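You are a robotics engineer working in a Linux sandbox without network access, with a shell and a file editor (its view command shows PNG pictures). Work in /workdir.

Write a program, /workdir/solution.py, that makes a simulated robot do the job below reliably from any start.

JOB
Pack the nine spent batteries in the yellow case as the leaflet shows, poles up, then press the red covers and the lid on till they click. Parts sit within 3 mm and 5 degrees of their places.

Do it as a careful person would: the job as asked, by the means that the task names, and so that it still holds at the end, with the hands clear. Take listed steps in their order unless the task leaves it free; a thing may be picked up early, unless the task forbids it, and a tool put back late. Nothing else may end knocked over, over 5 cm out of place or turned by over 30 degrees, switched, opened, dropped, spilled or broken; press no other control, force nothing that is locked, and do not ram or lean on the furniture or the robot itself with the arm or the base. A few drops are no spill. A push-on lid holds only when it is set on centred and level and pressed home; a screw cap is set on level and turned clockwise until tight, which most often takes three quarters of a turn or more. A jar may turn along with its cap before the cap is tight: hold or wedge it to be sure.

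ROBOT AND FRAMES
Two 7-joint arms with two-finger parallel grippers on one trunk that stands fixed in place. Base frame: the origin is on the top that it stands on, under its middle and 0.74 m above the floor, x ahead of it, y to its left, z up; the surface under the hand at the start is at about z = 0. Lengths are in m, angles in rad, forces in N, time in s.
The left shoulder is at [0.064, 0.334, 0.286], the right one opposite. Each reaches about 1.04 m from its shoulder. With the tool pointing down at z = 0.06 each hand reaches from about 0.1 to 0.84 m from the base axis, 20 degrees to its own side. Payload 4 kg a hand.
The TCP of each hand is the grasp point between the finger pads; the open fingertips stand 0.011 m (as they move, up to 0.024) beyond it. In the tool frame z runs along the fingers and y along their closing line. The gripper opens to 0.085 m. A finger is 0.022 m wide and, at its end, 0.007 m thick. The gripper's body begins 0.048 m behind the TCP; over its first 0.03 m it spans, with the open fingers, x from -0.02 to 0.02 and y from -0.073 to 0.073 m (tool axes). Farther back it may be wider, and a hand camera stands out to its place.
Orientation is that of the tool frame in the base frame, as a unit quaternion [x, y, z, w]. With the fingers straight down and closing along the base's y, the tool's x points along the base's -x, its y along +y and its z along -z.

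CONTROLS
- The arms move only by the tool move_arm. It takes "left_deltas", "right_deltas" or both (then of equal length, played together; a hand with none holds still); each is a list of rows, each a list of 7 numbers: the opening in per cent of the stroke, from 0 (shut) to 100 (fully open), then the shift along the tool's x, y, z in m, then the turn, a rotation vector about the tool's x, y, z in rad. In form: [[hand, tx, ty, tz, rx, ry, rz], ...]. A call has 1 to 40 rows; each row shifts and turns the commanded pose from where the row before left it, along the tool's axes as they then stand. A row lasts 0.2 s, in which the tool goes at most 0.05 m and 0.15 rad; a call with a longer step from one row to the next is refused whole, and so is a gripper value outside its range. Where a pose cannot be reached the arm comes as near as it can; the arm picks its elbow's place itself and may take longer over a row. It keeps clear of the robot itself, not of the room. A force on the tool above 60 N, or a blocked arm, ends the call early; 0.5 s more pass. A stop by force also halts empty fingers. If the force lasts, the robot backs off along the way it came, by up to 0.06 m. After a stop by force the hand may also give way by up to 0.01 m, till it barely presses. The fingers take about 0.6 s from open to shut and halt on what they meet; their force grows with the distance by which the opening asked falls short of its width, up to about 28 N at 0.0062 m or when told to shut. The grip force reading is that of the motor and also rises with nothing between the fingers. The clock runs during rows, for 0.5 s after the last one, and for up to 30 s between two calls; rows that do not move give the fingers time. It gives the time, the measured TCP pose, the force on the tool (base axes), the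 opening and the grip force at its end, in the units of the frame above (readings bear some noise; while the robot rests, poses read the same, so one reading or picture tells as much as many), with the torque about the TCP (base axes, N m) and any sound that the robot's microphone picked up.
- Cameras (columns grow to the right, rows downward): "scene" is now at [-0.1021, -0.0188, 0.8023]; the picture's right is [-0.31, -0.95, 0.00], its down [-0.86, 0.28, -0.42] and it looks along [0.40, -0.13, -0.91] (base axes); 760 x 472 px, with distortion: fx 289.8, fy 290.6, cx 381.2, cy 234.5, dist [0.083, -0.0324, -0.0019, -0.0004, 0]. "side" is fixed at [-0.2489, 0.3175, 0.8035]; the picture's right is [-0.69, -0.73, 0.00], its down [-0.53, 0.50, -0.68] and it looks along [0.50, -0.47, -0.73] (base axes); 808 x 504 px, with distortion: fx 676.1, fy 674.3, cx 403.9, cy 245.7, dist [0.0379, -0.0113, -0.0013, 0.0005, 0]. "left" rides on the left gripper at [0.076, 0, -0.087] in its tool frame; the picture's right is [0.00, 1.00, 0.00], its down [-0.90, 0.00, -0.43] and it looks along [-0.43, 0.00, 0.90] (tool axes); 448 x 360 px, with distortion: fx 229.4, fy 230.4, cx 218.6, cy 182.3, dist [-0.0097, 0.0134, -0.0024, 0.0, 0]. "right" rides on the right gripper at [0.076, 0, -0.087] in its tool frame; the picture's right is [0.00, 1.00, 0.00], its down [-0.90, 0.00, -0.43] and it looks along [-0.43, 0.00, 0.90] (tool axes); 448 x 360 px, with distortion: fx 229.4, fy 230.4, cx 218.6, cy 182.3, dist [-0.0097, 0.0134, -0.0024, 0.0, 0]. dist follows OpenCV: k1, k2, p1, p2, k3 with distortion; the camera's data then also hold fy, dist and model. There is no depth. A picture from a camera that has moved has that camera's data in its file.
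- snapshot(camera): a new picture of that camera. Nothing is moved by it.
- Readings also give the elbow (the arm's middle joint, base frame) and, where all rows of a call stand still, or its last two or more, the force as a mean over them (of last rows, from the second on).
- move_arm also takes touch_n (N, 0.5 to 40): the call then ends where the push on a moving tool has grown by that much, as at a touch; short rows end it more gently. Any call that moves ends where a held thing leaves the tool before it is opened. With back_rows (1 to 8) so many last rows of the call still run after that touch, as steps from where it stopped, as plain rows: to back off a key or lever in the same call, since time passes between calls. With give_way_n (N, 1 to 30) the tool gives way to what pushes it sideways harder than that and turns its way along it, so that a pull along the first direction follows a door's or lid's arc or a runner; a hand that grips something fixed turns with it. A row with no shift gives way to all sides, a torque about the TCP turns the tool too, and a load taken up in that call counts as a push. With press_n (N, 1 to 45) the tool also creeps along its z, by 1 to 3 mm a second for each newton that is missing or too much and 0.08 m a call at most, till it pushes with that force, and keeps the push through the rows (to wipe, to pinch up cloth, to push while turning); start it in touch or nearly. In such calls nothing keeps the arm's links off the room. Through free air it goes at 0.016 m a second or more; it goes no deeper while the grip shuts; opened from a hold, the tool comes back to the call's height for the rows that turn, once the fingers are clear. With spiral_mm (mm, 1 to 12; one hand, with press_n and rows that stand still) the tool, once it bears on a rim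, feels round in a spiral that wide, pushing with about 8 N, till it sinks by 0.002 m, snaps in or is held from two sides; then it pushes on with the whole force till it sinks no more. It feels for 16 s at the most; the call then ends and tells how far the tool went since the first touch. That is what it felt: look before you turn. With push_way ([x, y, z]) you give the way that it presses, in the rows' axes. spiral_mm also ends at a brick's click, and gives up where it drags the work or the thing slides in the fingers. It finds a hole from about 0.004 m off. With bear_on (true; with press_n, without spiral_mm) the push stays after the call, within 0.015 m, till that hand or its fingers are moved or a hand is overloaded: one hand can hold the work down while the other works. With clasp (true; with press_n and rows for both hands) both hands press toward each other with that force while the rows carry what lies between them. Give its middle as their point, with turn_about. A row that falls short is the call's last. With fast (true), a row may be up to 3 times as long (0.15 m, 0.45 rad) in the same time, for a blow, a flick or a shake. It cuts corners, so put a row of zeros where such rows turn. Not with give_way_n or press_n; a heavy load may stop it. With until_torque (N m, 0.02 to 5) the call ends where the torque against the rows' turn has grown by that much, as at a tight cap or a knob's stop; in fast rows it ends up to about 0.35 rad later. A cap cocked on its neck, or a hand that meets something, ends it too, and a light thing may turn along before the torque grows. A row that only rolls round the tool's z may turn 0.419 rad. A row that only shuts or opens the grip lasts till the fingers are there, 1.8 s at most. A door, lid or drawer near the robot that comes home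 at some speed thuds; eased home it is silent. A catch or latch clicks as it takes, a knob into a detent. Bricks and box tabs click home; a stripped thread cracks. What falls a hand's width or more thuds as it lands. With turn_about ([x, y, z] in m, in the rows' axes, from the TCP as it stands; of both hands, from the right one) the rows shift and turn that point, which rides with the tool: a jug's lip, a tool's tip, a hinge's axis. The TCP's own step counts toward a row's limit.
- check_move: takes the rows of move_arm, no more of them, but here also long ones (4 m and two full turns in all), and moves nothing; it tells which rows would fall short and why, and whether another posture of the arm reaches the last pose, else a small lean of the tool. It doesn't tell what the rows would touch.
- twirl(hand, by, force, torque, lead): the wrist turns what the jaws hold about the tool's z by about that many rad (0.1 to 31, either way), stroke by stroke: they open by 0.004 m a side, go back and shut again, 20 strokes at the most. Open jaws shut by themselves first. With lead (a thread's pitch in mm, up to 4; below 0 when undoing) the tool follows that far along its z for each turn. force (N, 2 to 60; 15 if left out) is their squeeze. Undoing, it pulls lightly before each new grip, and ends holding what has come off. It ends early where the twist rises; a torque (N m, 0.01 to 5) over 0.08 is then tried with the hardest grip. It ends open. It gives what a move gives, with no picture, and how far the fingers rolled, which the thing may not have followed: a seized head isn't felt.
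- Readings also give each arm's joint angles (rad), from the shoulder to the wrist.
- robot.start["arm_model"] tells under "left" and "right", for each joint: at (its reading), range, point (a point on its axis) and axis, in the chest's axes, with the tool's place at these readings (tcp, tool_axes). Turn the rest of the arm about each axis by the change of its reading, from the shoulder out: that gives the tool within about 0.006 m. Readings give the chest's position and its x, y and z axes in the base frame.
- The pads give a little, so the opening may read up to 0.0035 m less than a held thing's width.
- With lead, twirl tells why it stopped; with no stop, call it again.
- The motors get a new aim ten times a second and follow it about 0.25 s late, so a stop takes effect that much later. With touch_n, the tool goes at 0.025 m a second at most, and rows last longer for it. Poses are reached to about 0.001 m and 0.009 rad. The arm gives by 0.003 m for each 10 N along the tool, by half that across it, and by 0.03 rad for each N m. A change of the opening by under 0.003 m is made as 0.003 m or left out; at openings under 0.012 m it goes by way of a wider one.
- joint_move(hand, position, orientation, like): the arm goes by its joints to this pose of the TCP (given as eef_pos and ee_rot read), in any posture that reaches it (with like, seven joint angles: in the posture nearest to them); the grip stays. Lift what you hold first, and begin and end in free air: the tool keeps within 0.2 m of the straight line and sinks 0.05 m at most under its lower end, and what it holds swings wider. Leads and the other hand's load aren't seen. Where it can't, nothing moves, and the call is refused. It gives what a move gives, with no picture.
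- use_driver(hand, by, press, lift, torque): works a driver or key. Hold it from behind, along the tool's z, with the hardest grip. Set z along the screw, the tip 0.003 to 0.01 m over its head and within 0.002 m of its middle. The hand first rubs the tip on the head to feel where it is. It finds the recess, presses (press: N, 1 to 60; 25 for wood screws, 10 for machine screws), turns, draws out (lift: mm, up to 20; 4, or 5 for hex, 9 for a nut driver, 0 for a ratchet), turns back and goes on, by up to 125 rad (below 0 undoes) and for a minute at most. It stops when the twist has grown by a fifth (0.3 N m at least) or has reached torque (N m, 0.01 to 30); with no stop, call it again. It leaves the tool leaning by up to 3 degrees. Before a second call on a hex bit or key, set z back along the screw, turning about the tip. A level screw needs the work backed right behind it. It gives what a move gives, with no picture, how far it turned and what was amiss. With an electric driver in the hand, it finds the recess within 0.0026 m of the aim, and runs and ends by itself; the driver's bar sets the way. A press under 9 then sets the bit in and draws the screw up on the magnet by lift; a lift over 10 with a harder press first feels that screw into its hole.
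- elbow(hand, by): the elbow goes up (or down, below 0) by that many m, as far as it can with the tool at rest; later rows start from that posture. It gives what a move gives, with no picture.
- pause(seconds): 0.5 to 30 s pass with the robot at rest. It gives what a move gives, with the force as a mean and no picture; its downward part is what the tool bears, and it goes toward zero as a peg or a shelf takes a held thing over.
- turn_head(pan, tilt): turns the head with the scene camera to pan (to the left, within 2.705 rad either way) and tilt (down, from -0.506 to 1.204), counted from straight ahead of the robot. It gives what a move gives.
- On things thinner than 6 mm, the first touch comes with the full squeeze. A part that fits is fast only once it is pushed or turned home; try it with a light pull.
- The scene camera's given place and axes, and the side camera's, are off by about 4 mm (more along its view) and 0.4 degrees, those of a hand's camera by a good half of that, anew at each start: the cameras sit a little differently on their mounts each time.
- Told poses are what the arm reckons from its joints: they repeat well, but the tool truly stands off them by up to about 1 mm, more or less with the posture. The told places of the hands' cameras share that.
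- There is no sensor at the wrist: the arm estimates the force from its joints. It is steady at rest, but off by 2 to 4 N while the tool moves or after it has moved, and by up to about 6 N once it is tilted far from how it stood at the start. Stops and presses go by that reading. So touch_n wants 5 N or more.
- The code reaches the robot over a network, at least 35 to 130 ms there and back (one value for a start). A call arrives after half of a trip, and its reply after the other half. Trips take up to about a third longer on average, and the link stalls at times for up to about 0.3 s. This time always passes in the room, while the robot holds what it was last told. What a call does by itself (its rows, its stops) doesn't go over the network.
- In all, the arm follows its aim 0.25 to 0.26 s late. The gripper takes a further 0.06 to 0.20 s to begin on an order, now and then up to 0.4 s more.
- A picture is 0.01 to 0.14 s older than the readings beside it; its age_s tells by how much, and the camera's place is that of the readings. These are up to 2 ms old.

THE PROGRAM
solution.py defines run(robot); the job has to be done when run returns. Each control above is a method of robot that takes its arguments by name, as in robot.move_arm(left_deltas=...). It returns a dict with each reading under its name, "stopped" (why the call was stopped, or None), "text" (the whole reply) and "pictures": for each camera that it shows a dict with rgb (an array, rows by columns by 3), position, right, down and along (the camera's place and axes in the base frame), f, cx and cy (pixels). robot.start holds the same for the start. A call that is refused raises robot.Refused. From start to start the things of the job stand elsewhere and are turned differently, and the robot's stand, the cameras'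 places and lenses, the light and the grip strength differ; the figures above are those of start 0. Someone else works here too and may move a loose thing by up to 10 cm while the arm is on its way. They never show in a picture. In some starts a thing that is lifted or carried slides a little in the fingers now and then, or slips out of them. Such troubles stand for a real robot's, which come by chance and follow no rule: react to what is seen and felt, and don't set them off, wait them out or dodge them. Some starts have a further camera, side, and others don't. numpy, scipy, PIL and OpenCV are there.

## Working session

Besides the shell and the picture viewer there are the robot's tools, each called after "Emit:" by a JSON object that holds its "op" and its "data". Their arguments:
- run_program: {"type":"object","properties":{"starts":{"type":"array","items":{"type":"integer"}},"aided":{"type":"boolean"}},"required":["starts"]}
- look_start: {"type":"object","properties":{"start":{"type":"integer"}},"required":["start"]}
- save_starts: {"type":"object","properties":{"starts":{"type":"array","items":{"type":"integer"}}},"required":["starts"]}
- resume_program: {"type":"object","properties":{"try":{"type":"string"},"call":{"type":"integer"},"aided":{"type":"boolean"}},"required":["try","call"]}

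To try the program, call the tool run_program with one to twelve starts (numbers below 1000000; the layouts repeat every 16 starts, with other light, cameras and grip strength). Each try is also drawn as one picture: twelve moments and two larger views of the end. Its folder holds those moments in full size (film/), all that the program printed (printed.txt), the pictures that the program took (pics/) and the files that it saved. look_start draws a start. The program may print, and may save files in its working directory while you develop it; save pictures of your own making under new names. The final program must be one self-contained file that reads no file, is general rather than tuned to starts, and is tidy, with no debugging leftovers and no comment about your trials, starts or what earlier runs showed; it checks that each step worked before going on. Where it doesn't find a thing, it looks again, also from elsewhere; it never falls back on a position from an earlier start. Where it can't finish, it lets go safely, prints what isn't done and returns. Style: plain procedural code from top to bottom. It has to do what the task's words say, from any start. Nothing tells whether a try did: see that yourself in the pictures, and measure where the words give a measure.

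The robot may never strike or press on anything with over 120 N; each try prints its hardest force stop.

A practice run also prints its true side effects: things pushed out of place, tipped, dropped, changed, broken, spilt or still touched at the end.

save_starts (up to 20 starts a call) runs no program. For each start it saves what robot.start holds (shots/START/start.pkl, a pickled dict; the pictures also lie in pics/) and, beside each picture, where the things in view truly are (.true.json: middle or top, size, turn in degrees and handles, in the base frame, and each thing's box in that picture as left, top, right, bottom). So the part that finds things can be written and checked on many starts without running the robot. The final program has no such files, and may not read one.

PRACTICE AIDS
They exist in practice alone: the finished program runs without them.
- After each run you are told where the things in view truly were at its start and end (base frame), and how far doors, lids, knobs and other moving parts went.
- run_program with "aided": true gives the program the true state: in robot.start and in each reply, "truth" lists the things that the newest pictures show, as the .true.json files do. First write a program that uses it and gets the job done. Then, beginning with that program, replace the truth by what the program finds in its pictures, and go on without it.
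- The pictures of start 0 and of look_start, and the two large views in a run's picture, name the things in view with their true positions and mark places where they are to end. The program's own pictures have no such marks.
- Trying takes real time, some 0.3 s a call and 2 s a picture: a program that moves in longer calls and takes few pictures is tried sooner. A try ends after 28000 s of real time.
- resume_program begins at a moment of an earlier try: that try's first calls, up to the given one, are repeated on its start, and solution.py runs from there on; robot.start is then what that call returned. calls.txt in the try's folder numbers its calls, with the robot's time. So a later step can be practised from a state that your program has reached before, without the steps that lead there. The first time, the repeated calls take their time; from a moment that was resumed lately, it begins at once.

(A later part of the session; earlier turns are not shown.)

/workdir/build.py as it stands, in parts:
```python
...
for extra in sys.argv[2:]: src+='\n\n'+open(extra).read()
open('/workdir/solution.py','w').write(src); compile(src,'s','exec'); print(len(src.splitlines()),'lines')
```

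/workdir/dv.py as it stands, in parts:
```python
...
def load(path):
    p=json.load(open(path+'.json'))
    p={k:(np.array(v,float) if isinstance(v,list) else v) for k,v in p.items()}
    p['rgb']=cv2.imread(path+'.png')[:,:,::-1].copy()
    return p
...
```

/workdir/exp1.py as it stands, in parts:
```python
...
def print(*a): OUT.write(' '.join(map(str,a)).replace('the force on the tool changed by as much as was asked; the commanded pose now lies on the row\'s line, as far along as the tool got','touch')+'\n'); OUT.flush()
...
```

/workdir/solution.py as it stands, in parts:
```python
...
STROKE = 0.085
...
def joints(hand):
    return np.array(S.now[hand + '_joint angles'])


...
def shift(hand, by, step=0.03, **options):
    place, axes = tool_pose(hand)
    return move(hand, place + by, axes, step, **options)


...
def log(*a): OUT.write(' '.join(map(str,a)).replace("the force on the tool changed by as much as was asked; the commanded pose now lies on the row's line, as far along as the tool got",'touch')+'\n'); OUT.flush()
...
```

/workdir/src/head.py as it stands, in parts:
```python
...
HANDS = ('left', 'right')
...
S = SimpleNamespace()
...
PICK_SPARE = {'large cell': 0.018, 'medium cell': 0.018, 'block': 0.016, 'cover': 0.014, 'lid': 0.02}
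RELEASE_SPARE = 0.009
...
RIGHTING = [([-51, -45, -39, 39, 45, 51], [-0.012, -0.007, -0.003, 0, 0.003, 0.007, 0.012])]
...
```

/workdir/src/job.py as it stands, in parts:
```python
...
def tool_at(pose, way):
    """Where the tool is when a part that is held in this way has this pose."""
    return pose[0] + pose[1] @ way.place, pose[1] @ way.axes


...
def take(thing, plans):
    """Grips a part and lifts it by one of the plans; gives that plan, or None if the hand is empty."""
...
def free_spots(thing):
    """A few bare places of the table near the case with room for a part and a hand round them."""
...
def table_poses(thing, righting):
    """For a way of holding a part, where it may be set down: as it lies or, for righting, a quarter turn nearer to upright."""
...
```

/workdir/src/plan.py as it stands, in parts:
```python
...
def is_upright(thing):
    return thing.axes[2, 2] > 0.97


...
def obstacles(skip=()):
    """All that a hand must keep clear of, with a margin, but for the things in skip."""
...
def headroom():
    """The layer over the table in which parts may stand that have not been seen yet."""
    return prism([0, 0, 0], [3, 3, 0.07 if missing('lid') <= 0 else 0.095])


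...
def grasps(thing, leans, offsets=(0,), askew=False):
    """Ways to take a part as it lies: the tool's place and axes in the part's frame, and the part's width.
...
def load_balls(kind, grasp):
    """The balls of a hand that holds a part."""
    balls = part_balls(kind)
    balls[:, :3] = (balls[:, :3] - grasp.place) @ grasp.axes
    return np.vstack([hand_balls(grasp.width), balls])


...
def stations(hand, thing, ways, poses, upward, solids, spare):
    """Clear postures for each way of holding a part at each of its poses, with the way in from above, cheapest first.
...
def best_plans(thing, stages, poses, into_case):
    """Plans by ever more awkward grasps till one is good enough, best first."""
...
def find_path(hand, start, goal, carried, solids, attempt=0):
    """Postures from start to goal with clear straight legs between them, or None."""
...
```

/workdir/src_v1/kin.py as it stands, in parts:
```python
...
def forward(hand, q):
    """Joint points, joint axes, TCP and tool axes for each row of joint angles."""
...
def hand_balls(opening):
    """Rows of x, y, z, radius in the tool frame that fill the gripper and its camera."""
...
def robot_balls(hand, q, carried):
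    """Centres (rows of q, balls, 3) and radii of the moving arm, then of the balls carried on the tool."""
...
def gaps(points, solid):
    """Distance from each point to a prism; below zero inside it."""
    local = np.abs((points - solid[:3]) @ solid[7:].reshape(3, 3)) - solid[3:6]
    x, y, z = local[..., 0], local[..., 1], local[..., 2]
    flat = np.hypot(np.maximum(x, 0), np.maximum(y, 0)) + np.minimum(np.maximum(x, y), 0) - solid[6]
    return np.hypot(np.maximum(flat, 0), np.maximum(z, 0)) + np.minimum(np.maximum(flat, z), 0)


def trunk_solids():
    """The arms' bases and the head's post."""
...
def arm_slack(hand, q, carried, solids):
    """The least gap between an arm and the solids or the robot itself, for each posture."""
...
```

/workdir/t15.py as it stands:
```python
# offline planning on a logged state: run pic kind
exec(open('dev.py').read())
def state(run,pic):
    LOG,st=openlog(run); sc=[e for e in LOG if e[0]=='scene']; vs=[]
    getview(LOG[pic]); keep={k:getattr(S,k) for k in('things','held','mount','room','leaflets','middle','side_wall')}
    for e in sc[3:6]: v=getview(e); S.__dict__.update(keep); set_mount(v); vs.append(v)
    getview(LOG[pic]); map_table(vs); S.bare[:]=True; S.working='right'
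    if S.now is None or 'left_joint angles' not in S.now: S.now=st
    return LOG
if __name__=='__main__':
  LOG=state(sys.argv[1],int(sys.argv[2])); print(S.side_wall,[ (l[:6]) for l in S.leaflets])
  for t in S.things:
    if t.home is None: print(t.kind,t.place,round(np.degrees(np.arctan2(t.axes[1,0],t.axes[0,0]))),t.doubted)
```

```bash
cd /workdir && cat dev.py ed.py t18.py; ls runs | tail -12; grep -n -E "REFUSED|NO TRAVEL" runs/020_*/out.txt | cut -c1-330 | head -30
```

```text
import pickle,json,glob,sys,time
for f in ('head','kin','plan','motion','sight','find','look','job'): exec(compile(open(f'/workdir/src/{f}.py').read(),f,'exec'))
np.set_printoptions(precision=3,suppress=True,linewidth=200)
NAMES={'large round battery':'large cell','medium round battery':'medium cell','block battery':'block','pole cover':'cover','battery case lid':'lid','battery case':'case'}
S.mount={c:np.zeros(6) for c in('left','right','scene')}
def openlog(run):
    run=sorted(glob.glob(f'/workdir/runs/*{run}'))[-1]
    LOG,st=pickle.load(open(f'{run}/log.pkl','rb'))
    S.arm={h:{k:np.array(v,float) for k,v in m.items()} for h,m in st['arm_model'].items()};S.chest=np.array(st['chest position'])
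    return LOG,st
def tile(ims,cols,out='v/a.png'):
    ims=list(ims)
    while len(ims)%cols: ims.append(ims[0]*0)
    cv2.imwrite(out,np.vstack([np.hstack(ims[i:i+cols]) for i in range(0,len(ims),cols)]).clip(0,255).astype(np.uint8)[:,:,::-1])
PAL={'wood':(120,80,30),'red':(255,0,0),'yellow':(255,255,0),'blue':(0,0,255),'green':(0,255,0),'silver':(120,120,120),'slate':(0,60,90),'spot':(255,0,255)}
def classes(v): return sum(v.colour[k][...,None]*np.array(c) for k,c in PAL.items())
S.models={k:make_model(k) for k in HALF}; S.leaflets=[]
def tthing(t): 
    th=make_thing(NAMES[t['name']],t['centre'],turn_z(np.radians(t['yaw'])))
    if t['foot_top_z'][0]<.002 and t['tilt']<5: th.place[2]=HALF[th.kind][2]
    th.tilt=t['tilt']
    return th
def getview(e):
    import copy
    S.now=e[3]
    if len(e)>5:
        S.__dict__.update(copy.deepcopy(e[5])); S.case=([t for t in S.things if t.kind=='case']+[None])[0]; S.points=np.zeros((2,3)); S.bare=np.zeros(2,bool); S.times_seen=np.zeros(2,int); S.visited={h:[] for h in HANDS}; S.resting={h:PARKED for h in HANDS}; S.opening={h:S.now[h+'_width'] for h in HANDS}; S.working=e[0]; S.looks=[]; S.dismissed=[]; S.front_edge=-.13; [setattr(t,'examined',getattr(t,'examined',True)) for t in S.things]
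    v=make_view(e[0],e[2]); hide_robot(v); v.truth=[tthing(t) for t in e[4] if t['name'] in NAMES]; v.tag=e[1]; return v
def draw(v,things,sc=2,crop=None,mask=True,tag=None):
    im=cv2.resize((255*(v.rgb.clip(0,255)/255)**.8*(1-.3*v.hidden[...,None]*mask)).astype(np.uint8),None,fx=sc,fy=sc,interpolation=cv2.INTER_CUBIC)
    for th in things:
        points, tangents, normals, beyond, colours = S.models[th.kind].edges
        eyes = unit((v.place - th.place) @ th.axes - points); u=((eyes * normals).sum(1) > 0) & ((eyes * beyond).sum(1) <= 0)
        for p in project(v,points[u]@th.axes.T+th.place): 
            if abs(p).max()<2000: cv2.circle(im,tuple(np.round(((p+.5)*sc-.5)*8).astype(int).tolist()),4,(0,255,255),-1,cv2.LINE_AA,3)
    if crop: im=im[int(crop[1]*sc):int(crop[3]*sc),int(crop[0]*sc):int(crop[2]*sc)].copy()
    cv2.putText(im,v.tag if tag is None else tag,(3,14),0,.5,(255,255,0),1)
    return im
def closeup(v,th,size=230,tag='',outline=True):
    c=project(v,th.place+[0,0,.03*(th.kind=='lid')]); w=v.lens[0,0]*(.06 if th.kind=='lid' else .04)/np.linalg.norm(th.place-v.place)*1.15
    im=draw(v,[th]*outline,3,tag=''); im=cv2.resize(cv2.getRectSubPix(im,(int(6*w),int(6*w)),tuple((c*3+1).clip(0,[1340,1078]).tolist())),(size,size))
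    cv2.putText(im,tag,(3,14),0,.45,(255,255,0),1); return im
def sub(f,a,b):
    s=open('/workdir/src/'+f).read(); assert s.count(a)>=1,(f,a); open('/workdir/src/'+f,'w').write(s.replace(a,b))
def cut(f,a,b,new):
    s=open('/workdir/src/'+f).read(); i=s.index(a); j=s.index(b,i) if b else len(s); open('/workdir/src/'+f,'w').write(s[:i]+new+s[j:])
__name__='x'
exec(open('t15.py').read())
from multiprocessing import Pool
def one(a):
    run,n,mode=a
    LOG,_=openlog(run); pic=max(i for i,e in enumerate(LOG) if e[1].startswith('search') and i<45); state(run,pic)
    S.things=[t for t in S.things if t.kind in('case','lid')]; base=list(S.things); rng=np.random.default_rng(len(run)+n); out=[]
    S.now=dict(S.now); 
    for h in HANDS: S.now[h+'_joint angles']=PARKED
    P=S.points[(np.abs(S.points[:,1]-S.middle[1])<.34)&(S.points[:,0]>-.02)&(S.points[:,0]<.56)]
    P=P[np.min([gaps(P+[0,0,.02],s) for s in obstacles()[1:]+trunk_solids()],0)>.025]
    for k in range(n):
        kind=['cover','block','large cell','cover','block','medium cell'][k%6]; R=rests(kind); rest=R[0] if mode=='up' else R[rng.integers(1 if kind=='cover' else 2,len(R))]
        t=make_thing(kind,P[rng.integers(len(P))]+[0,0,half_height(kind,rest)],turn_z(rng.uniform(0,6.3))@rest); S.things=base+[t]; t0=time.time()
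        if mode=='up': r='direct' if best_plans(t,PACKING,home_poses(kind,k%2),True) else None
        else: r='direct' if best_plans(t,RIGHTING,table_poses(t,True),False) else None
        r=r or('shift' if best_plans(t,SHIFTING,table_poses(t,False),False) else 'none')
        out.append((kind,round(float(rest[2,2])),round(float(abs(rest[2,0]))),r,run,t.place.round(3),round(np.degrees(np.arctan2(t.axes[1,1],t.axes[0,1]))),round(t.place[1]-S.side_wall,3),time.time()-t0))
    return out
if len(sys.argv)>1 and sys.argv[1] in('up','tip'):
    from collections import Counter
    import __main__; __name__='__main__'; one.__module__='__main__'
    R=sum(Pool(2).map(one,[(f'014_start{i}',int(sys.argv[2]),sys.argv[1]) for i in(0,3,5,6,7,9,10,12,13,4)]),[])
    for k,v in sorted(Counter(r[:4] for r in R).items()): print(k,v)
    print('time',np.percentile([r[-1] for r in R],[50,90,100]).round(1))
    for r in [r for r in R if r[3]=='none'][:15]: print(r[:-1])
017_start12
017_start13
017_start4
018_start4
019_start13
019_start4
020_start0
020_start11
020_start12
020_start14
020_start15
020_start8
runs/020_start0/out.txt:172:    NO TRAVEL left [ 1.257  1.018 -0.005  0.827  0.195  1.014  2.562] [ 0.925  0.522 -0.076  1.88   0.391  0.972  0.726]
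runs/020_start12/out.txt:156:REFUSED joint_move it found no way there; nothing moved
runs/020_start12/out.txt:157:REFUSED joint_move it found no way there; nothing moved
runs/020_start12/out.txt:175:    NO TRAVEL right [ 0.483  0.532 -0.873  2.096  0.592  0.775 -1.183] [ 0.648  0.601 -0.001  1.671  0.001  0.87  -2.095]
runs/020_start15/out.txt:223:REFUSED joint_move it found no way there; nothing moved
runs/020_start15/out.txt:224:REFUSED joint_move it found no way there; nothing moved
runs/020_start15/out.txt:225:REFUSED joint_move it found no way there; nothing moved
runs/020_start15/out.txt:226:REFUSED joint_move it found no way there; nothing moved
runs/020_start15/out.txt:227:REFUSED joint_move it found no way there; nothing moved
runs/020_start15/out.txt:228:    NO TRAVEL left [ 1.648  0.459  0.075  2.388 -1.607 -0.599  0.494] [ 0.325  0.9    0.083  1.46  -0.733  1.479 -0.575]
runs/020_start15/out.txt:229:REFUSED joint_move it found no way there; nothing moved
runs/020_start15/out.txt:230:REFUSED joint_move it found no way there; nothing moved
runs/020_start15/out.txt:231:REFUSED joint_move it found no way there; nothing moved
runs/020_start15/out.txt:232:REFUSED joint_move it found no way there; nothing moved
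runs/020_start15/out.txt:233:REFUSED joint_move it found no way there; nothing moved
runs/020_start15/out.txt:234:    NO TRAVEL left [ 1.648  0.459  0.075  2.388 -1.607 -0.599  0.494] [ 0.325  0.901  0.083  1.46  -0.733  1.478 -0.574]
runs/020_start15/out.txt:235:REFUSED joint_move it found no way there; nothing moved
runs/020_start15/out.txt:236:REFUSED joint_move it found no way there; nothing moved
runs/020_start15/out.txt:237:REFUSED joint_move it found no way there; nothing moved
runs/020_start15/out.txt:238:REFUSED joint_move it found no way there; nothing moved
runs/020_start15/out.txt:239:REFUSED joint_move it found no way there; nothing moved
runs/020_start15/out.txt:240:    NO TRAVEL left [ 1.648  0.459  0.075  2.388 -1.607 -0.599  0.494] [ 0.575  1.173 -0.471  0.916 -0.004  1.898 -0.573]
runs/020_start15/out.txt:241:REFUSED joint_move it found no way there; nothing moved
runs/020_start15/out.txt:242:REFUSED joint_move it found no way there; nothing moved
runs/020_start15/out.txt:243:REFUSED joint_move it found no way there; nothing moved
runs/020_start15/out.txt:244:REFUSED joint_move it found no way there; nothing moved
runs/020_start15/out.txt:245:    NO TRAVEL left [ 1.648  0.459  0.075  2.388 -1.607 -0.599  0.494] [ 1.264  1.184  0.459  0.843 -1.381  1.341 -1.268]
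runs/020_start15/out.txt:249:REFUSED joint_move it found no way there; nothing moved
runs/020_start8/out.txt:115:REFUSED joint_move it found no way there; nothing moved
runs/020_start8/out.txt:116:REFUSED joint_move it found no way there; nothing moved
```

```bash
cd /workdir && d=$(ls -d runs/020_*15); grep -n -v -E "held err|look_at \[" $d/out.txt | sed "s/  */ /g" | cut -c1-170 | head -150
```

```text
1:study_room # 2 cpu 1
2: overview # 10 cpu 1
3: calibrate [8] # 47 cpu 3
4: calibrate -> 0.7213193934388551
5: pic15 NEW medium cell[155. -68. 25.]up1 m0.52 d0.36 err[-1.6 -2. 0. ] tilt0
6: pic15 NEW medium cell[ 113. -153. 25.]up1 m0.38 d0.32 err[-1.1 -0.8 0. ] tilt0
7: pic15 NEW block[ 85. -231. 24.]up1 m0.62 d0.31 err[ 0.1 -1.8 0. ] tilt0 yaw1
8: pic15 NEW cover[ 148. -368. 6.]up1 m0.63 d0.32 err[ 1.5 -0.7 0.5] tilt0 yaw2
9: pic15 NEW cover[ 258. -443. 6.]up1 m0.33 d0.37 err[ 3. -3.8 0.5] tilt0 yaw88
10: pic15 NEW block[ 127. -430. 24.]up1 m0.51 d0.36 err[ 2.4 -1.2 0. ] tilt0 yaw4
11: pic15 NEW block[ 315. -505. 24.]up1 m0.33 d0.42 err[ 2.8 -1.1 0. ] tilt0 yaw22
12: pic15 NEW block[ 339. -456. 24.]up1 m0.47 d0.38 err[1.1 2.5 0. ] tilt0 yaw3
13: pic15 SHIFT cover[ 255. -445. 6.]up1 [-5.18 -3.711 0. ] err[ 6.5 -1.1 0.5] tilt0 yaw-87
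14: pic15 NEW large cell[325. -52. 30.]up1 m0.52 d0.40 err[-3.2 -0.3 0.5] tilt0
15:search # 47 cpu 4
17: pic16 NEW lid[ 452. -271. 42.]up1 m0.44 d0.22 err[-1.4 1.3 0.5] tilt0 yaw-2
19: pic17 NEW large cell[337. 11. 30.]up1 m0.35 d0.36 err[-2.9 -1.7 0.5] tilt0
21: pic18 SHIFT block[ 340. -452. 24.]up1 [0.748 3.473 0. ] err[ 0.5 -1.9 0. ] tilt0 yaw2
22: pic18 NEW cover[ 429. -547. 6.]up1 m0.63 d0.25 err[0.5 0.1 0.5] tilt0 yaw0
23: pic18 NEW cover[ 479. -489. 6.]up1 m0.61 d0.23 err[-0.5 0.2 0.5] tilt0 yaw0
25: pic19 SHIFT cover[ 149. -371. 6.]up1 [ 1.218 -3.802 0. ] err[0.7 2.7 0.5] tilt0 yaw-0
29: pic22 SHIFT cover[ 257. -444. 6.]up1 [2.849 2.98 0. ] err[ 4.4 -2.9 0.5] tilt0 yaw-87
30: pic22 SHIFT block[ 132. -430. 24.]up1 [4.757 0.838 0. ] err[-2.6 -1.9 0. ] tilt0 yaw5
31: pic22 SHIFT block[ 319. -507. 24.]up1 [ 1.996 -3.64 0. ] err[-1.1 0.9 0. ] tilt0 yaw1
38: look_at -> None
40: look_at -> None
42: look_at -> None
44:pack large cell 0 # 86 cpu 8
45: parts_to_take large cell # 86 cpu 8
46: take large cell[320. -53. 30.]up1 [1152] # 86 cpu 9
47: close_in large cell[320. -53. 30.]up1 plan(right lean 0 cost 1.3) # 88 cpu 9
48:DROP large cell -0.23 [ 0.322 -0.052 0.149]
49: # 98 move_arm r [322. -51.3 148.5] F [-0.5, -1.3, 0.4] w 0.0532 thud
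50: find_dropped large cell [ 0.323 -0.053 0.15 ] # 103 cpu 9
52: pic32 NEW large cell[272. -92. 16.]up0 m0.30 d0.28 err[ 0.9 -0.9 0.5] tilt90
55: examine pic37 large cell[272. -90. 16.]up0 m0.38 -> large cell[273. -92. 16.]up0 m0.40 err[-0.1 -0.8 0.5] tilt90
56: search_afresh large cell # 121 cpu 12
57: overview # 121 cpu 12
58: search [1] # 129 cpu 12
60: pic41 SHIFT cover[ 256. -447. 6.]up1 [-1.293 -3.312 0. ] err[5.7 0.4 0.5] tilt0 yaw-88
73: pic53 SHIFT cover[ 151. -369. 6.]up1 [2.472 2.094 0. ] err[-1.8 0.6 0.5] tilt0 yaw0
76: look_at -> None
78: look_at -> None
79: take -> None
80: parts_to_take large cell # 174 cpu 17
81: take large cell[335. 9. 30.]up1 [1152] # 174 cpu 17
82: close_in large cell[335. 9. 30.]up1 plan(right lean 0 cost 1.3) # 176 cpu 17
83: insert plan(right lean 0 cost 1.3) 0 # 184 cpu 18
85: sink right large cell [ 0.316 -0.167 0.063] # 187 cpu 18
86: # 189 move_arm r [ 315.4 -167.1 62.6] F [-0.1, -0.5, 3.8] w 0.0329 stopped in row 8 (right hand): touch 
87: leave_packed right [0. 0. 0.087] 0 # 189 cpu 18
88:pack large cell 1 # 193 cpu 18
89: parts_to_take large cell # 193 cpu 18
90: relay large cell[273. -91. 16.]up0 # 193 cpu 18
91: take large cell[273. -91. 16.]up0 [484] # 193 cpu 20
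92: close_in large cell[273. -91. 16.]up0 plan(right lean 0 cost 1.1) # 195 cpu 20
93: set_down right ns # 203 cpu 20
94: # 207 move_arm r [341.8 -49. 25.8] F [-0.5, -0.2, 3.8] w 0.0329 stopped in row 6 (right hand): touch 
95: parts_to_take large cell # 210 cpu 20
96: examine pic65 large cell[340. -51. 16.]up-0 m0.36 -> large cell[341. -48. 16.]up0 m0.43 err[-0.7 -0.4 0.5] tilt90
97: relay large cell[341. -48. 16.]up0 # 219 cpu 21
98: take large cell[341. -48. 16.]up0 [76] # 219 cpu 21
99: take -> None
100: parts_to_take large cell # 219 cpu 35
101: relay large cell[341. -48. 16.]up0 # 219 cpu 35
102: take large cell[341. -48. 16.]up0 [76] # 219 cpu 35
103: take -> None
104: parts_to_take large cell # 219 cpu 48
105: relay large cell[341. -48. 16.]up0 # 219 cpu 48
106: take large cell[341. -48. 16.]up0 [484] # 219 cpu 50
107: close_in large cell[341. -48. 16.]up0 plan(right lean 0 cost 1.0) # 221 cpu 51
108: set_down right ns # 229 cpu 51
109: # 234 move_arm r [-49.2 179.5 26.4] F [-0.5, 1.3, 0.2] w 0.0329 stopped in row 6 (right hand): touch 
110: parts_to_take large cell # 237 cpu 51
111: examine pic71 large cell[-50. 179. 16.]up0 m0.41 -> large cell[-48. 179. 16.]up0 m0.31 err[-0.7 0.1 -0.5] tilt89
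112: relay large cell[-48. 179. 16.]up0 # 249 cpu 54
113: take large cell[-48. 179. 16.]up0 [244] # 249 cpu 55
114: close_in large cell[-48. 179. 16.]up0 plan(right lean 0 cost 1.0) # 255 cpu 55
115: set_down right ns # 263 cpu 56
116: # 268 move_arm r [279.5 -38.8 25.9] F [-1.2, 0.7, 0.8] w 0.0329 stopped in row 5 (right hand): touch 
117: parts_to_take large cell # 271 cpu 56
118: examine pic77 large cell[280. -41. 16.]up0 m0.47 -> large cell[280. -37. 16.]up0 m0.43 err[-0.3 -0.3 -0.5] tilt89
119: relay large cell[280. -37. 16.]up0 # 280 cpu 57
120: take large cell[280. -37. 16.]up0 [484] # 280 cpu 58
121: close_in large cell[280. -37. 16.]up0 plan(right lean 0 cost 0.1) # 282 cpu 58
122: set_down right ns # 290 cpu 58
123: # 294 move_arm r [350.7 -50.4 26. ] F [-0.3, -0.4, 2.9] w 0.0329 stopped in row 5 (right hand): touch 
124: parts_to_take large cell # 297 cpu 58
125: examine pic83 large cell[350. -51. 16.]up0 m0.38 -> large cell[351. -52. 16.]up0 m0.42 err[-0.9 -1. -0.5] tilt89
126: relay large cell[351. -52. 16.]up0 # 306 cpu 59
127: take large cell[351. -52. 16.]up0 [484] # 306 cpu 60
128: close_in large cell[351. -52. 16.]up0 plan(right lean 0 cost 0.1) # 308 cpu 60
129: set_down right ns # 316 cpu 61
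130: # 320 move_arm r [259.9 -48.9 26. ] F [0.3, 0.1, 1.9] w 0.0329 stopped in row 6 (right hand): touch 
131: parts_to_take large cell # 323 cpu 61
132: examine pic89 large cell[260. -51. 16.]up-0 m0.31 -> large cell[260. -48. 16.]up0 m0.48 err[-0.2 -0.6 -0.5] tilt89
133: relay large cell[260. -48. 16.]up0 # 332 cpu 62
134: take large cell[260. -48. 16.]up0 [472] # 332 cpu 63
135: close_in large cell[260. -48. 16.]up0 plan(right lean 0 cost 0.5) # 334 cpu 63
136: set_down right ns # 342 cpu 63
137: # 347 move_arm r [-51.1 180.8 25.5] F [-0.1, 0.0, 0.5] w 0.0329 stopped in row 5 (right hand): touch 
138: parts_to_take large cell # 350 cpu 63
139: examine pic95 large cell[-50. 179. 16.]up0 m0.29 -> large cell[-52. 181. 16.]up0 m0.31 err[-0.8 -0.7 -0.5] tilt89
140: relay large cell[-52. 181. 16.]up0 # 362 cpu 66
141: take large cell[-52. 181. 16.]up0 [244] # 362 cpu 67
142: close_in large cell[-52. 181. 16.]up0 plan(right lean 0 cost 1.0) # 368 cpu 67
143: set_down right ns # 376 cpu 68
144: # 381 move_arm r [279.8 -49. 25.7] F [0.5, -0.5, 2.5] w 0.0329 stopped in row 5 (right hand): touch 
145: parts_to_take large cell # 384 cpu 68
146: examine pic101 large cell[280. -51. 16.]up0 m0.49 -> large cell[280. -48. 16.]up0 m0.42 err[-0.4 -0.9 -0.5] tilt89
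147: relay large cell[280. -48. 16.]up0 # 393 cpu 69
148: take large cell[280. -48. 16.]up0 [484] # 393 cpu 70
149: close_in large cell[280. -48. 16.]up0 plan(right lean 0 cost 0.3) # 395 cpu 70
150: set_down right ns # 403 cpu 71
151: # 407 move_arm r [228.5 -8.6 26.2] F [-0.4, -2.2, 2.9] w 0.0329 stopped in row 6 (right hand): touch 
152: parts_to_take large cell # 410 cpu 71
153: examine pic107 large cell[230. -11. 16.]up0 m0.29 -> large cell[229. -8. 16.]up0 m0.40 err[-0.3 -0.1 -0.5] tilt89
154: relay large cell[229. -8. 16.]up0 # 419 cpu 73
155: take large cell[229. -8. 16.]up0 [468] # 419 cpu 74
156: close_in large cell[229. -8. 16.]up0 plan(right lean 0 cost 0.2) # 421 cpu 74
157:DROP large cell -0.21 [ 0.229 -0.009 0.116]
158: # 431 move_arm r [229. -8.8 115.5] F [-0.3, 0.1, 0.0] w 0.0812 thud
159: find_dropped large cell [ 0.229 -0.009 0.116] # 436 cpu 75
161: pic111 NEW large cell[230. -8. 16.]up0 m0.67 d0.25 err[-0.5 -1. 0.5] tilt90
164: examine pic116 large cell[230. -10. 16.]up0 m0.44 -> large cell[230. -9. 16.]up0 m0.43 err[-0.1 -0.4 0.5] tilt90
165: search_afresh large cell # 457 cpu 76
166: overview # 457 cpu 76
167: search [1] # 465 cpu 77
175: pic126 SHIFT block[ 84. -233. 24.]up1 [-2.661 -2.419 0. ] err[1.2 0.7 0. ] tilt0 yaw-0
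182: pic132 NEW large cell[ 464. -123. 30.]up1 m0.43 d0.25 err[-0.6 -1.1 0.5] tilt0
183: take -> None
184: parts_to_take large cell # 510 cpu 81
185: examine pic135 large cell[ 464. -123. 30.]up1 m0.43 -> large cell[ 464. -124. 30.]up1 m0.53 err[-0.5 -0. 0.5] tilt0
186: take large cell[ 464. -124. 30.]up1 [192] # 521 cpu 82
187: close_in large cell[ 464. -124. 30.]up1 plan(left lean 0 cost 2.1) # 523 cpu 82
188: close_in -> False
189: take -> None
190: parts_to_take large cell # 528 cpu 82
191: take large cell[ 464. -124. 30.]up1 [192] # 528 cpu 82
192: close_in large cell[ 464. -124. 30.]up1 plan(left lean 0 cost 2.3) # 529 cpu 82
193: insert plan(left lean 0 cost 2.3) 1 # 537 cpu 82
195: sink left large cell [ 0.315 -0.213 0.063] # 540 cpu 82
196: # 542 move_arm l [ 315. -213.6 62.9] F [2.6, 0.2, 1.6] w 0.0329 stopped in row 8 (left hand): touch 
197: leave_packed left [0. 0. 0.087] 1 # 542 cpu 82
198:pack large cell 2 # 546 cpu 83
199: parts_to_take large cell # 546 cpu 83
200: relay large cell[230. -9. 16.]up0 # 546 cpu 83
201: take large cell[230. -9. 16.]up0 [196] # 546 cpu 83
202: close_in large cell[230. -9. 16.]up0 plan(left lean 39 cost 7.7) # 550 cpu 91
203:DROP large cell -0.36 [0.155 0.02 0.122]
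```

```bash
cd /workdir && cat > t20.py <<'EOF'
__name__='x'
exec(open('t15.py').read())
LOG=state(sys.argv[1],int(sys.argv[2])+1)
for h in HANDS: print(h,S.arm[h]['range'].T)
for t in S.things:
    print(t.kind,t.place,t.axes[:,2],t.doubted,t.home)
print(S.side_wall,[l[:6] for l in S.leaflets])
t=[t for t in S.things if not is_upright(t)][0]
print(free_spots(t))
poses=table_poses(t,True)
ways=grasps(t,*RIGHTING[0]); print(len(ways)); ways=[w for w in ways if poses(w)]; print(len(ways))
for w in ways[::4]: 
    p,a=tool_at((t.place,t.axes),w); print(p,a[:,2],a[:,0],w.width,len(poses(w)))
solids=obstacles([t])
for hand in HANDS:
    takes=stations(hand,t,ways,lambda w:[(t.place,t.axes)],False,solids,PICK_SPARE[t.kind]); print(hand,len(takes),[ (k.q,round(k.cost,1)) for k in takes[:3]])
    sets=stations(hand,t,ways[::3],poses,False,solids,RELEASE_SPARE); print(hand,len(sets),[ (k.q,round(k.cost,1)) for k in sets[:3]])
EOF
python3 t20.py 020_start15 77
```

```text
left [[-3.054 -2.199 -3.054  0.035 -3.054 -2.042 -3.054]
 [ 3.054  2.199  3.054  2.531  3.054  2.042  3.054]]
right [[-3.054 -2.199 -3.054  0.035 -3.054 -2.042 -3.054]
 [ 3.054  2.199  3.054  2.531  3.054  2.042  3.054]]
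case [ 0.288 -0.255  0.017] [ 0. -0.  1.] False None
medium cell [ 0.155 -0.068  0.025] [0. 0. 1.] False None
medium cell [ 0.112 -0.153  0.025] [0. 0. 1.] False None
block [ 0.087 -0.23   0.024] [0. 0. 1.] False None
cover [ 0.152 -0.369  0.006] [0. 0. 1.] False None
cover [ 0.256 -0.446  0.006] [0. 0. 1.] False None
block [ 0.13  -0.431  0.024] [0. 0. 1.] False None
block [ 0.319 -0.507  0.024] [0. 0. 1.] False None
block [ 0.341 -0.453  0.024] [0. 0. 1.] False None
lid [ 0.452 -0.27   0.043] [0. 0. 1.] False None
cover [ 0.43  -0.548  0.006] [0. 0. 1.] False None
cover [ 0.48  -0.488  0.006] [0. 0. 1.] False None
large cell [ 0.316 -0.167  0.038] [0. 0. 1.] False 0
large cell [ 0.28  -0.037  0.017] [-0.151  0.989  0.   ] False None
-0.5975000000000108 [array([ 0.7  , -0.248,  0.073,  0.164,  0.212,  0.1  ]), array([0.7  , 0.27 , 0.073, 0.164, 0.21 , 0.1  ]), array([0.7  , 0.695, 0.073, 0.164, 0.1  , 0.1  ])]
[array([ 0.28, -0.05,  0.  ]), array([ 0.34, -0.05,  0.  ]), array([ 0.4 , -0.07,  0.  ]), array([ 0.23, -0.01,  0.  ]), array([0.29, 0.01, 0.  ]), array([0.35, 0.01, 0.  ])]
168
36
[ 0.281 -0.039  0.027] [ 0.095 -0.622 -0.777] [-0.117  0.768 -0.629] 0.033 36
[ 0.279 -0.026  0.027] [ 0.095 -0.622 -0.777] [-0.117  0.768 -0.629] 0.033 36
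[ 0.28  -0.032  0.027] [ 0.107 -0.699 -0.707] [-0.107  0.699 -0.707] 0.033 36
[ 0.281 -0.039  0.026] [ 0.117 -0.768 -0.629] [-0.095  0.622 -0.777] 0.033 36
[ 0.278 -0.025  0.026] [ 0.117 -0.768 -0.629] [-0.095  0.622 -0.777] 0.033 36
[ 0.279 -0.029  0.026] [ 0.117 -0.768 -0.629] [ 0.095 -0.622  0.777] 0.033 36
[ 0.278 -0.02   0.027] [ 0.107 -0.699 -0.707] [ 0.107 -0.699  0.707] 0.033 36
[ 0.28  -0.035  0.027] [ 0.107 -0.699 -0.707] [ 0.107 -0.699  0.707] 0.033 36
[ 0.279 -0.03   0.027] [ 0.095 -0.622 -0.777] [ 0.117 -0.768  0.629] 0.033 36
left 0 []
left 506 [(array([ 0.804,  0.945,  0.021,  1.121, -0.276,  1.71 , -0.363]), np.float64(2.1)), (array([ 0.805,  0.96 ,  0.021,  1.13 , -0.276,  1.686, -0.356]), np.float64(2.1)), (array([ 0.352,  0.476, -0.045,  2.24 ,  1.627, -0.551, -0.718]), np.float64(2.1))]
right 10 [(array([ 1.247,  0.907, -0.02 ,  1.282,  0.297,  1.582, -2.778]), np.float64(2.2)), (array([ 1.251,  0.914, -0.019,  1.265,  0.295,  1.591, -2.777]), np.float64(2.3)), (array([ 1.527,  0.95 ,  0.536,  1.297, -0.035,  1.542, -2.474]), np.float64(2.3))]
right 675 [(array([ 0.806,  0.996,  0.01 ,  1.049, -0.087,  1.773, -0.11 ]), np.float64(2.0)), (array([ 0.908,  0.975,  0.013,  1.054, -0.154,  1.779, -0.202]), np.float64(2.0)), (array([ 1.157,  0.932, -0.019,  1.185,  0.351,  1.628, -2.681]), np.float64(2.1))]
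```

```bash
cd /workdir && cat > t21.py <<'EOF'
__name__='x'
exec(open('t15.py').read())
LOG=state(sys.argv[1],int(sys.argv[2])+1)
t=[t for t in S.things if not is_upright(t)][0]; print(t.kind,t.place,t.axes[:,2])
plans=best_plans(t,RIGHTING,table_poses(t,True),False); print(len(plans))
solids=obstacles([t])+[headroom()]
for p in plans[:60:6]:
    b=load_balls(t.kind,p.way); t0=time.time()
    r=find_path(p.hand,p.take.q,p.put.q,b,solids)
    print(p.hand,round(p.cost,1),p.take.q,p.put.q,arm_slack(p.hand,[p.take.q,p.put.q],b,solids),r and len(r),round(time.time()-t0,1), p.take.axes[:,0])
EOF
python3 t21.py 020_start15 65
```

```text
large cell [ 0.342 -0.048  0.017] [-0.781 -0.625  0.   ]
72
left 8.1 [ 1.122  0.928 -0.588  1.43   0.942  1.546 -2.655] [ 0.314  0.923  0.082  1.434 -0.734  1.48  -0.578] [0.01 0.01] 3 0.1 [0.607 0.486 0.629]
left 8.4 [ 1.122  0.928 -0.588  1.43   0.942  1.546 -2.655] [ 0.585  0.984  0.583  1.448 -1.003  1.717 -0.38 ] [0.01 0.01] 3 0.1 [0.607 0.486 0.629]
left 8.5 [ 0.943  1.106 -1.034  1.422  1.21   1.819 -2.807] [ 0.039  0.891 -0.43   1.651 -0.464  1.171 -0.777] [0.012 0.01 ] 3 0.1 [0.607 0.486 0.629]
left 8.6 [ 0.944  1.106 -1.035  1.424 -1.932 -1.819  0.332] [ 0.028  0.982 -0.446  1.42  -0.393  1.307 -0.852] [0.011 0.01 ] 3 0.5 [0.607 0.486 0.629]
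left 8.7 [ 1.131  0.931 -0.586  1.421  0.938  1.551 -2.656] [ 0.586  0.977  0.585  1.447 -1.001  1.722 -0.385] [0.006 0.01 ] 3 0.1 [0.607 0.486 0.629]
left 8.8 [ 1.137  0.933 -0.585  1.415  0.936  1.555 -2.656] [ 0.034  0.879 -0.438  1.649 -0.461  1.182 -0.789] [0.003 0.01 ] 3 0.2 [0.607 0.486 0.629]
left 8.8 [ 0.953  1.109 -1.033  1.413  1.208  1.822 -2.808] [ 0.036  0.884 -0.435  1.65  -0.463  1.178 -0.784] [0.008 0.01 ] 3 0.1 [0.607 0.486 0.629]
left 8.9 [ 1.137  0.933 -0.585  1.415  0.936  1.555 -2.656] [-0.243  1.107 -1.005  1.637  0.039  1.085 -1.254] [0.003 0.01 ] 3 0.1 [0.607 0.486 0.629]
left 9.0 [ 0.953  1.109 -1.033  1.413  1.208  1.822 -2.808] [ 0.679  0.901  0.624  1.679 -1.008  1.641 -0.287] [0.008 0.01 ] 3 0.1 [0.607 0.486 0.629]
left 9.1 [ 0.96   1.11  -1.032  1.408 -1.936 -1.824  0.331] [ 0.314  0.911  0.081  1.432 -0.732  1.49  -0.588] [0.005 0.01 ] 3 0.2 [0.607 0.486 0.629]
```

```bash
cd /workdir && f(){ grep -n -v -E "held err|look_at \[|SHIFT|parts_to_take|leave_packed|sink |insert plan" $1/out.txt | sed "s/  */ /g; s/stopped in row . (.* hand)//; s/\.\([] ]\)/\1/g" | cut -c1-150; }; f runs/020_start15 | sed -n '/^203:/,$p' | grep -v REFUSED | head -20; echo; f runs/020_start8 | sed -n '/DROP/,$p' | head -70
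```

```text
203:DROP large cell -0.36 [0.155 0.02 0.122]
204: find_dropped large cell [0.155 0.02 0.122] # 565 cpu 91
206: pic146 NEW large cell[145 20 16]up0 m0.51 d0.25 err[0.5 0.2 0.5] tilt90
209: examine pic151 large cell[146 21 16]up0 m0.67 -> large cell[145 21 16]up0 m0.45 err[ 0.5 -0.1 0.5] tilt90
210: take -> None
212: relay large cell[145 21 16]up0 # 584 cpu 93
213: take large cell[145 21 16]up0 [452] # 584 cpu 94
214: close_in large cell[145 21 16]up0 plan(left lean 0 cost 0.8) # 586 cpu 94
215: set_down left ns # 594 cpu 95
216: # 598 move_arm l [309.3 -50.3 25.7] F [2.6, -0.2, 2.2] w 0.0329 : touch 
218: examine pic157 large cell[310 -51 16]up0 m0.42 -> large cell[311 -49 16]up0 m0.41 err[-0.9 -0.8 0.5] tilt90
219: relay large cell[311 -49 16]up0 # 610 cpu 96
220: take large cell[311 -49 16]up0 [452] # 610 cpu 96
221: close_in large cell[311 -49 16]up0 plan(left lean 39 cost 6.2) # 614 cpu 97
222: set_down left ns # 622 cpu 97
228: NO TRAVEL left [ 1.648 0.459 0.075 2.388 -1.607 -0.599 0.494] [ 0.325 0.9 0.083 1.46 -0.733 1.479 -0.575]
234: NO TRAVEL left [ 1.648 0.459 0.075 2.388 -1.607 -0.599 0.494] [ 0.325 0.901 0.083 1.46 -0.733 1.478 -0.574]
240: NO TRAVEL left [ 1.648 0.459 0.075 2.388 -1.607 -0.599 0.494] [ 0.575 1.173 -0.471 0.916 -0.004 1.898 -0.573]
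245: NO TRAVEL left [ 1.648 0.459 0.075 2.388 -1.607 -0.599 0.494] [ 1.264 1.184 0.459 0.843 -1.381 1.341 -1.268]
246:finish # 641 cpu 108

43:DROP large cell -0.26 [0.366 0.116 0.149]
44: # 86 move_arm r [365.7 115.7 149.5] F [-2.1, -0.6, -0.7] w 0.0527 thud
45: find_dropped large cell [0.367 0.116 0.149] # 91 cpu 8
48: pic29 NEW large cell[380 53 16]up0 m0.67 d0.24 err[-0.6 3.5 0.5] tilt90
50: examine pic33 large cell[379 53 16]up0 m0.61 -> large cell[379 54 16]up0 m0.52 err[0.2 2.7 0.5] tilt90
51: take -> None
53: take large cell[305 173 30]up1 [1152] # 109 cpu 11
54: close_in large cell[305 173 30]up1 plan(right lean 0 cost 1.3) # 111 cpu 11
55: pic35 NEW large cell[255 181 30]up1 m0.35 d0.16 err[-0.1 1.8 0.5] tilt0
56: pic35 GONE large cell[305 173 30]up1 err[-50.7 9.3 0.5] tilt0
57: close_in -> False
58: take -> None
60: examine pic38 large cell[255 181 30]up1 m0.35 -> large cell[255 180 30]up1 m0.43 err[-0.2 2.1 0.5] tilt0
61: take large cell[255 180 30]up1 [1144] # 126 cpu 12
62: close_in large cell[255 180 30]up1 plan(right lean 0 cost 1.3) # 127 cpu 12
63:DROP large cell -0.21 [0.255 0.181 0.149]
64: # 137 move_arm r [255.3 181.4 149.5] F [-2.5, -1.7, -2.5] w 0.0527 thud
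65: find_dropped large cell [0.254 0.18 0.149] # 142 cpu 13
67: pic42 DOUBT medium cell[297 81 25]up1 err[1.4 4.2 0 ] tilt0
68: pic42 NEW large cell[199 153 16]up0 m0.40 d0.25 err[1.1 1.9 0.5] tilt90
69: pic42 NEW medium cell[230 358 13]up0 m0.32 d0.39 err[ 68.6 -272.2 12 ] tilt0
72: pic44 GONE medium cell[230 358 13]up0 err[ 68.6 -272.2 12 ] tilt0
73: examine pic47 large cell[199 153 16]up0 m0.40 -> large cell[200 152 16]up0 m0.39 err[0.6 2.2 0.5] tilt90
74: take -> None
76: take large cell[121 27 30]up1 [568] # 160 cpu 16
77: close_in large cell[121 27 30]up1 plan(right lean 0 cost 2.2) # 164 cpu 16
80: CASE True [-1.657 -2.009 0 ]
82: # 177 move_arm r [274.4 12.4 87.4] F [-2.8, 0.5, -3.3] w 0.0333 : touch 
83: # 178 move_arm SPIRAL r [276.7 12.9 62.5] F [-2.1, -0.1, 4.6] w 0.0333 
84: # 179 move_arm r [276.8 12.7 62.6] F [-3.9, -0.2, 0.2] w 0.0333 : touch 
86:pack large cell 1 # 183 cpu 17
88: relay large cell[379 54 16]up0 # 183 cpu 17
89: take large cell[379 54 16]up0 [292] # 183 cpu 18
90: close_in large cell[379 54 16]up0 plan(right lean 0 cost 0.1) # 185 cpu 18
92:DROP large cell -0.46 [0.38 0.056 0.121]
93: find_dropped large cell [0.38 0.056 0.121] # 200 cpu 19
95: pic56 NEW large cell[364 117 16]up0 m0.24 d0.28 ? err[0.6 2.9 0.5] tilt90
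98: pic58 NEW large cell[365 117 16]up0 m0.48 d0.20 err[-0 2.9 0.5] tilt90
99: pic58 GONE large cell[365 117 16]up0 err[-0 2.9 0.5] tilt90
100: examine pic61 large cell[365 117 16]up0 m0.48 -> large cell[364 117 16]up0 m0.30 err[0.5 2.8 0.5] tilt90
101: take -> None
103: relay large cell[200 152 16]up0 # 218 cpu 22
104: take large cell[200 152 16]up0 [420] # 218 cpu 23
105: close_in large cell[200 152 16]up0 plan(right lean 0 cost 0.6) # 220 cpu 23
106: set_down right ns # 228 cpu 24
107: # 233 move_arm r [-91.8 189.5 21.7] F [0.0, -0.9, 0.7] w 0.0612 : touch 
109: examine pic64 large cell[-90 189 16]up-0 m0.68 -> REJECTED err[291 -35 0.5] tilt90
110: relay large cell[-90 189 16]up-0 # 236 cpu 24
111: take large cell[-90 189 16]up-0 [404] # 236 cpu 25
112: close_in large cell[-90 189 16]up-0 plan(right lean 39 cost 5.5) # 239 cpu 30
114: set_down right ns # 247 cpu 30
115:REFUSED joint_move it found no way there; nothing moved
116:REFUSED joint_move it found no way there; nothing moved
117: # 255 move_arm r [-86.7 241.8 35.8] F [-2.5, -1.5, -0.6] w 0.0328 : touch 
119: examine pic67 large cell[-100 249 30]up1 m0.60 -> REJECTED err[ 6 -62 -13.5] tilt90
120: take large cell[-100 249 30]up1 [1160] # 258 cpu 31
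121: close_in large cell[-100 249 30]up1 plan(right lean 12 cost 3.0) # 261 cpu 32
126: # 275 move_arm r [276.3 -34.8 88.2] F [0.4, -0.8, -0.1] w 0.0333 : touch 
127: # 276 move_arm SPIRAL r [277.2 -36 64.4] F [0.7, -1.7, 0.4] w 0.0333 : it sank and bears again, or is held from two sides; the commanded pose is 
128: # 277 move_arm r [277.3 -36.1 64.3] F [-0.3, -1.1, 0.2] w 0.0333 : touch 
130:pack large cell 2 # 281 cpu 33
132: relay large cell[364 117 16]up0 # 281 cpu 33
133: take large cell[364 117 16]up0 [484] # 281 cpu 34
134: close_in large cell[364 117 16]up0 plan(right lean 0 cost 0.2) # 283 cpu 34
135: set_down right ns # 291 cpu 35
136: # 295 move_arm r [238.8 170.5 21.4] F [-2.4, -0.9, 0.1] w 0.0607 : touch 
138: examine pic78 large cell[240 169 16]up-0 m0.59 -> large cell[240 170 16]up0 m0.35 err[0.7 1.5 0.5] tilt90
139: relay large cell[240 170 16]up0 # 310 cpu 37
140: take large cell[240 170 16]up0 [484] # 310 cpu 37
141: close_in large cell[240 170 16]up0 plan(left lean 39 cost 5.7) # 312 cpu 37
```

```bash
cd /workdir && cat > t22.py <<'EOF'
__name__='x'
exec(open('t15.py').read())
LOG=state('020_start15',158)
q=np.array([1.648,0.459,0.075,2.388,-1.607,-0.599,0.494])
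p,a,tcp,tool=forward('left',q); print(p[0],tcp,tool[0].T)
c,r=robot_balls('left',q,hand_balls(.033))
for s in trunk_solids():
    g=gaps(c[0,6:],s)-r[6:]; print(s[:7],g.min().round(3),g.argmin()+6,len(r))
print(arm_slack('left',q,hand_balls(.033),[]))
EOF
python3 t22.py; grep -E "^ *6(19|2[0-4])\b" runs/020_start15/calls.txt | cut -c1-400;  grep -E "^ *2(4[6-9]|5[0-2])\b" runs/020_start8/calls.txt | cut -c1-400
```

```text
[[0.06  0.33  0.158]
 [0.065 0.329 0.286]
 [0.064 0.236 0.475]
 [0.051 0.143 0.663]
 [0.051 0.083 0.463]
 [0.054 0.051 0.362]
 [0.152 0.013 0.232]] [[ 0.235 -0.019  0.122]] [[ 0.721 -0.291  0.63 ]
 [-0.369 -0.93  -0.007]
 [ 0.587 -0.227 -0.777]]
[0.   0.   0.05 0.   0.   0.05 0.05] 0.101 30 60
[-0.02   0.     0.11   0.085  0.022  0.013  0.008] 0.068 30 60
[-0.058  0.     0.46   0.     0.     0.35   0.02 ] 0.042 20 60
[-0.11  0.    0.8   0.    0.    0.05  0.08] 0.095 11 60
[0.055 0.33  0.13  0.005 0.    0.13  0.047] 0.169 6 60
[ 0.055 -0.33   0.13   0.005  0.     0.13   0.047] 0.238 59 60
[0.034]
619 1116.2 s move_arm
620 1116.3 s snapshot
621 1118.2 s move_arm
622 1120.0 s move_arm
623 1136.1 s joint_move
624 1141.7 s joint_move
246 411.2 s move_arm
247 413.0 s move_arm
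248 413.9 s joint_move
249 417.3 s joint_move
250 425.4 s joint_move
251 426.1 s move_arm
252 432.1 s move_arm
```

```bash
cd /workdir && cat > x1.py <<'EOF'
def run(robot):
    S.robot,S.now=robot,robot.start
    S.arm={h:{k:np.array(v,float) for k,v in m.items()} for h,m in ARM.items()}; S.chest=np.array(S.now['chest position'])
    S.opening={'left':0,'right':STROKE}
    def jm(q,tag):
        _,_,tcp,tool=forward('left',q)
        try:
            S.now=robot.joint_move(hand='left',position=tcp[0].tolist(),like=q.tolist(),orientation=Rotation.from_matrix(tool[0]).as_quat().tolist()); print(tag,'ok',joints('left').round(2)); return True
        except robot.Refused as e: print(tag,'refused'); return False
    q0=joints('left'); print(q0)
    for i,d in((6,.1),(0,-.1),(1,.1),(3,-.1),(5,.1),(5,-.1),(0,-.5),(3,-.5)):
        q=q0.copy(); q[i]+=d
        if jm(q,f'{i} {d}'): jm(q0,'back')
    print(shift('left',np.array([.04,0,.04])),joints('left'))
    q=joints('left'); q[0]-=.3; jm(q,'after')
EOF
python3 - <<'EOF'
import pickle
L,st=pickle.load(open('/workdir/runs/020_start15/log.pkl','rb'))
src='\n'.join(open(f'/workdir/src/{f}.py').read() for f in('head','kin','plan','motion'))
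open('/workdir/solution.py','w').write(src+'\nARM='+repr(st['arm_model'])+'\n'+open('/workdir/x1.py').read())
EOF
tail -c 900 solution.py | head -3 | cut -c1-100
```

```text
.0002, 1.0, -0.0002], [0.0005, -0.0002, -1.0]]}}
def run(robot):
    S.robot,S.now=robot,robot.start
```

Emit:
{"op": "resume_program", "data": {"try": "020_start15", "call": 624}}

```text
start 15: the program crashed; ended at 1151 s after 17 calls; force stops 0; side effects: bc cell2 is still touched; picture: runs/021_start15/film.png
truly, at the start (base frame, m): battery case middle [0.288, -0.255, 0.017], turned -90.0 degrees; large round battery middle [0.464, -0.124, 0.031], turned 108.0 degrees; large round battery middle [0.335, 0.01, 0.031], turned -172.0 degrees; large round battery middle [0.322, -0.052, 0.031], turned 5.0 degrees; medium round battery middle [0.112, -0.153, 0.025], turned -128.0 degrees; medium round battery middle [0.154, -0.069, 0.025], turned 19.0 degrees; block battery middle [0.086, -0.232, 0.024], turned 158.0 degrees; block battery middle [0.318, -0.506, 0.024], turned -19.0 degrees; block battery middle [0.341, -0.453, 0.024], turned -145.0 degrees; pole cover middle [0.15, -0.368, 0.007], turned 103.0 degrees; pole cover middle [0.43, -0.546, 0.007], turned 120.0 degrees; pole cover middle [0.479, -0.488, 0.007], turned -126.0 degrees; pole cover middle [0.262, -0.446, 0.007], turned 36.0 degrees; battery case lid middle [0.442, -0.312, 0.043], turned -88.0 degrees; battery leaflet middle [0.623, -0.247, 0.133], turned -91.0 degrees; drag weight middle [0.418, 0.09, 0.006], turned -90.0 degrees
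truly, at the end (base frame, m): battery case middle [0.288, -0.255, 0.017], turned -90.0 degrees; large round battery middle [0.315, -0.214, 0.039], turned 108.0 degrees; large round battery middle [0.316, -0.167, 0.039], turned 157.0 degrees; large round battery middle [0.42, -0.169, 0.154], turned 155.0 degrees; medium round battery middle [0.112, -0.153, 0.025], turned -128.0 degrees; medium round battery middle [0.154, -0.069, 0.025], turned 19.0 degrees; block battery middle [0.086, -0.232, 0.024], turned 158.0 degrees; block battery middle [0.318, -0.506, 0.024], turned -19.0 degrees; block battery middle [0.341, -0.453, 0.024], turned -145.0 degrees; pole cover middle [0.15, -0.368, 0.007], turned 103.0 degrees; pole cover middle [0.43, -0.546, 0.007], turned 120.0 degrees; pole cover middle [0.479, -0.488, 0.007], turned -126.0 degrees; pole cover middle [0.262, -0.446, 0.007], turned 36.0 degrees; battery case lid middle [0.452, -0.269, 0.043], turned -88.0 degrees; battery leaflet middle [0.627, -0.246, 0.133], turned -92.0 degrees; drag weight middle [0.418, 0.09, 0.006], turned -90.0 degrees
[ 0.661  0.778  0.021  1.55  -0.888  0.92   2.009]
6 0.1 ok [ 0.63  0.78 -0.03  1.54 -0.85  0.91  2.08]
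back ok [ 0.67  0.78  0.04  1.56 -0.91  0.93  2.03]
0 -0.1 ok [ 0.56  0.78  0.01  1.55 -0.88  0.91  2.01]
back ok [ 0.67  0.78  0.04  1.56 -0.9   0.92  2.02]
1 0.1 ok [ 0.64  0.85 -0.01  1.56 -0.88  0.9   2.01]
back ok [ 0.66  0.78  0.02  1.55 -0.9   0.92  2.01]
3 -0.1 ok [ 0.64  0.78 -0.02  1.44 -0.86  0.91  1.99]
back ok [ 0.67  0.78  0.03  1.54 -0.89  0.93  2.01]
5 0.1 ok [ 0.63  0.78 -0.03  1.55 -0.85  1.    1.98]
back ok [ 0.67  0.78  0.04  1.55 -0.9   0.92  2.01]
5 -0.1 ok [ 0.65  0.78  0.01  1.54 -0.88  0.82  2.  ]
back ok [ 0.67  0.78  0.03  1.55 -0.89  0.93  2.01]
0 -0.5 ok [ 0.14  0.78 -0.02  1.55 -0.86  0.9   2.  ]
back ok [ 0.67  0.78  0.04  1.55 -0.9   0.93  2.01]
3 -0.5 ok [ 0.65  0.78 -0.    1.05 -0.87  0.91  2.  ]
back ok [ 0.65  0.78  0.02  1.55 -0.88  0.92  2.01]
Traceback (most recent call last):
  File "solution.py", line 576, in run
    print(shift('left',np.array([.04,0,.04])),joints('left'))
          ~~~~~^^^^^^^^^^^^^^^^^^^^^^^^^^^^^^
  File "solution.py", line 535, in shift
    return move(hand, place + by, axes, step, **options)
  File "solution.py", line 529, in move
    play(hand, np.vstack([steps, np.zeros((1, 6))]), **options)
    ~~~~^^^^^^^^^^^^^^^^^^^^^^^^^^^^^^^^^^^^^^^^^^^^^^^^^^^^^^^
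  File "solution.py", line 513, in play
    S.clicked = S.clicked or any(sound in str(S.now.get('heard')) for sound in ('snap', 'click'))
                ^^^^^^^^^
AttributeError: 'types.SimpleNamespace' object has no attribute 'clicked'
```

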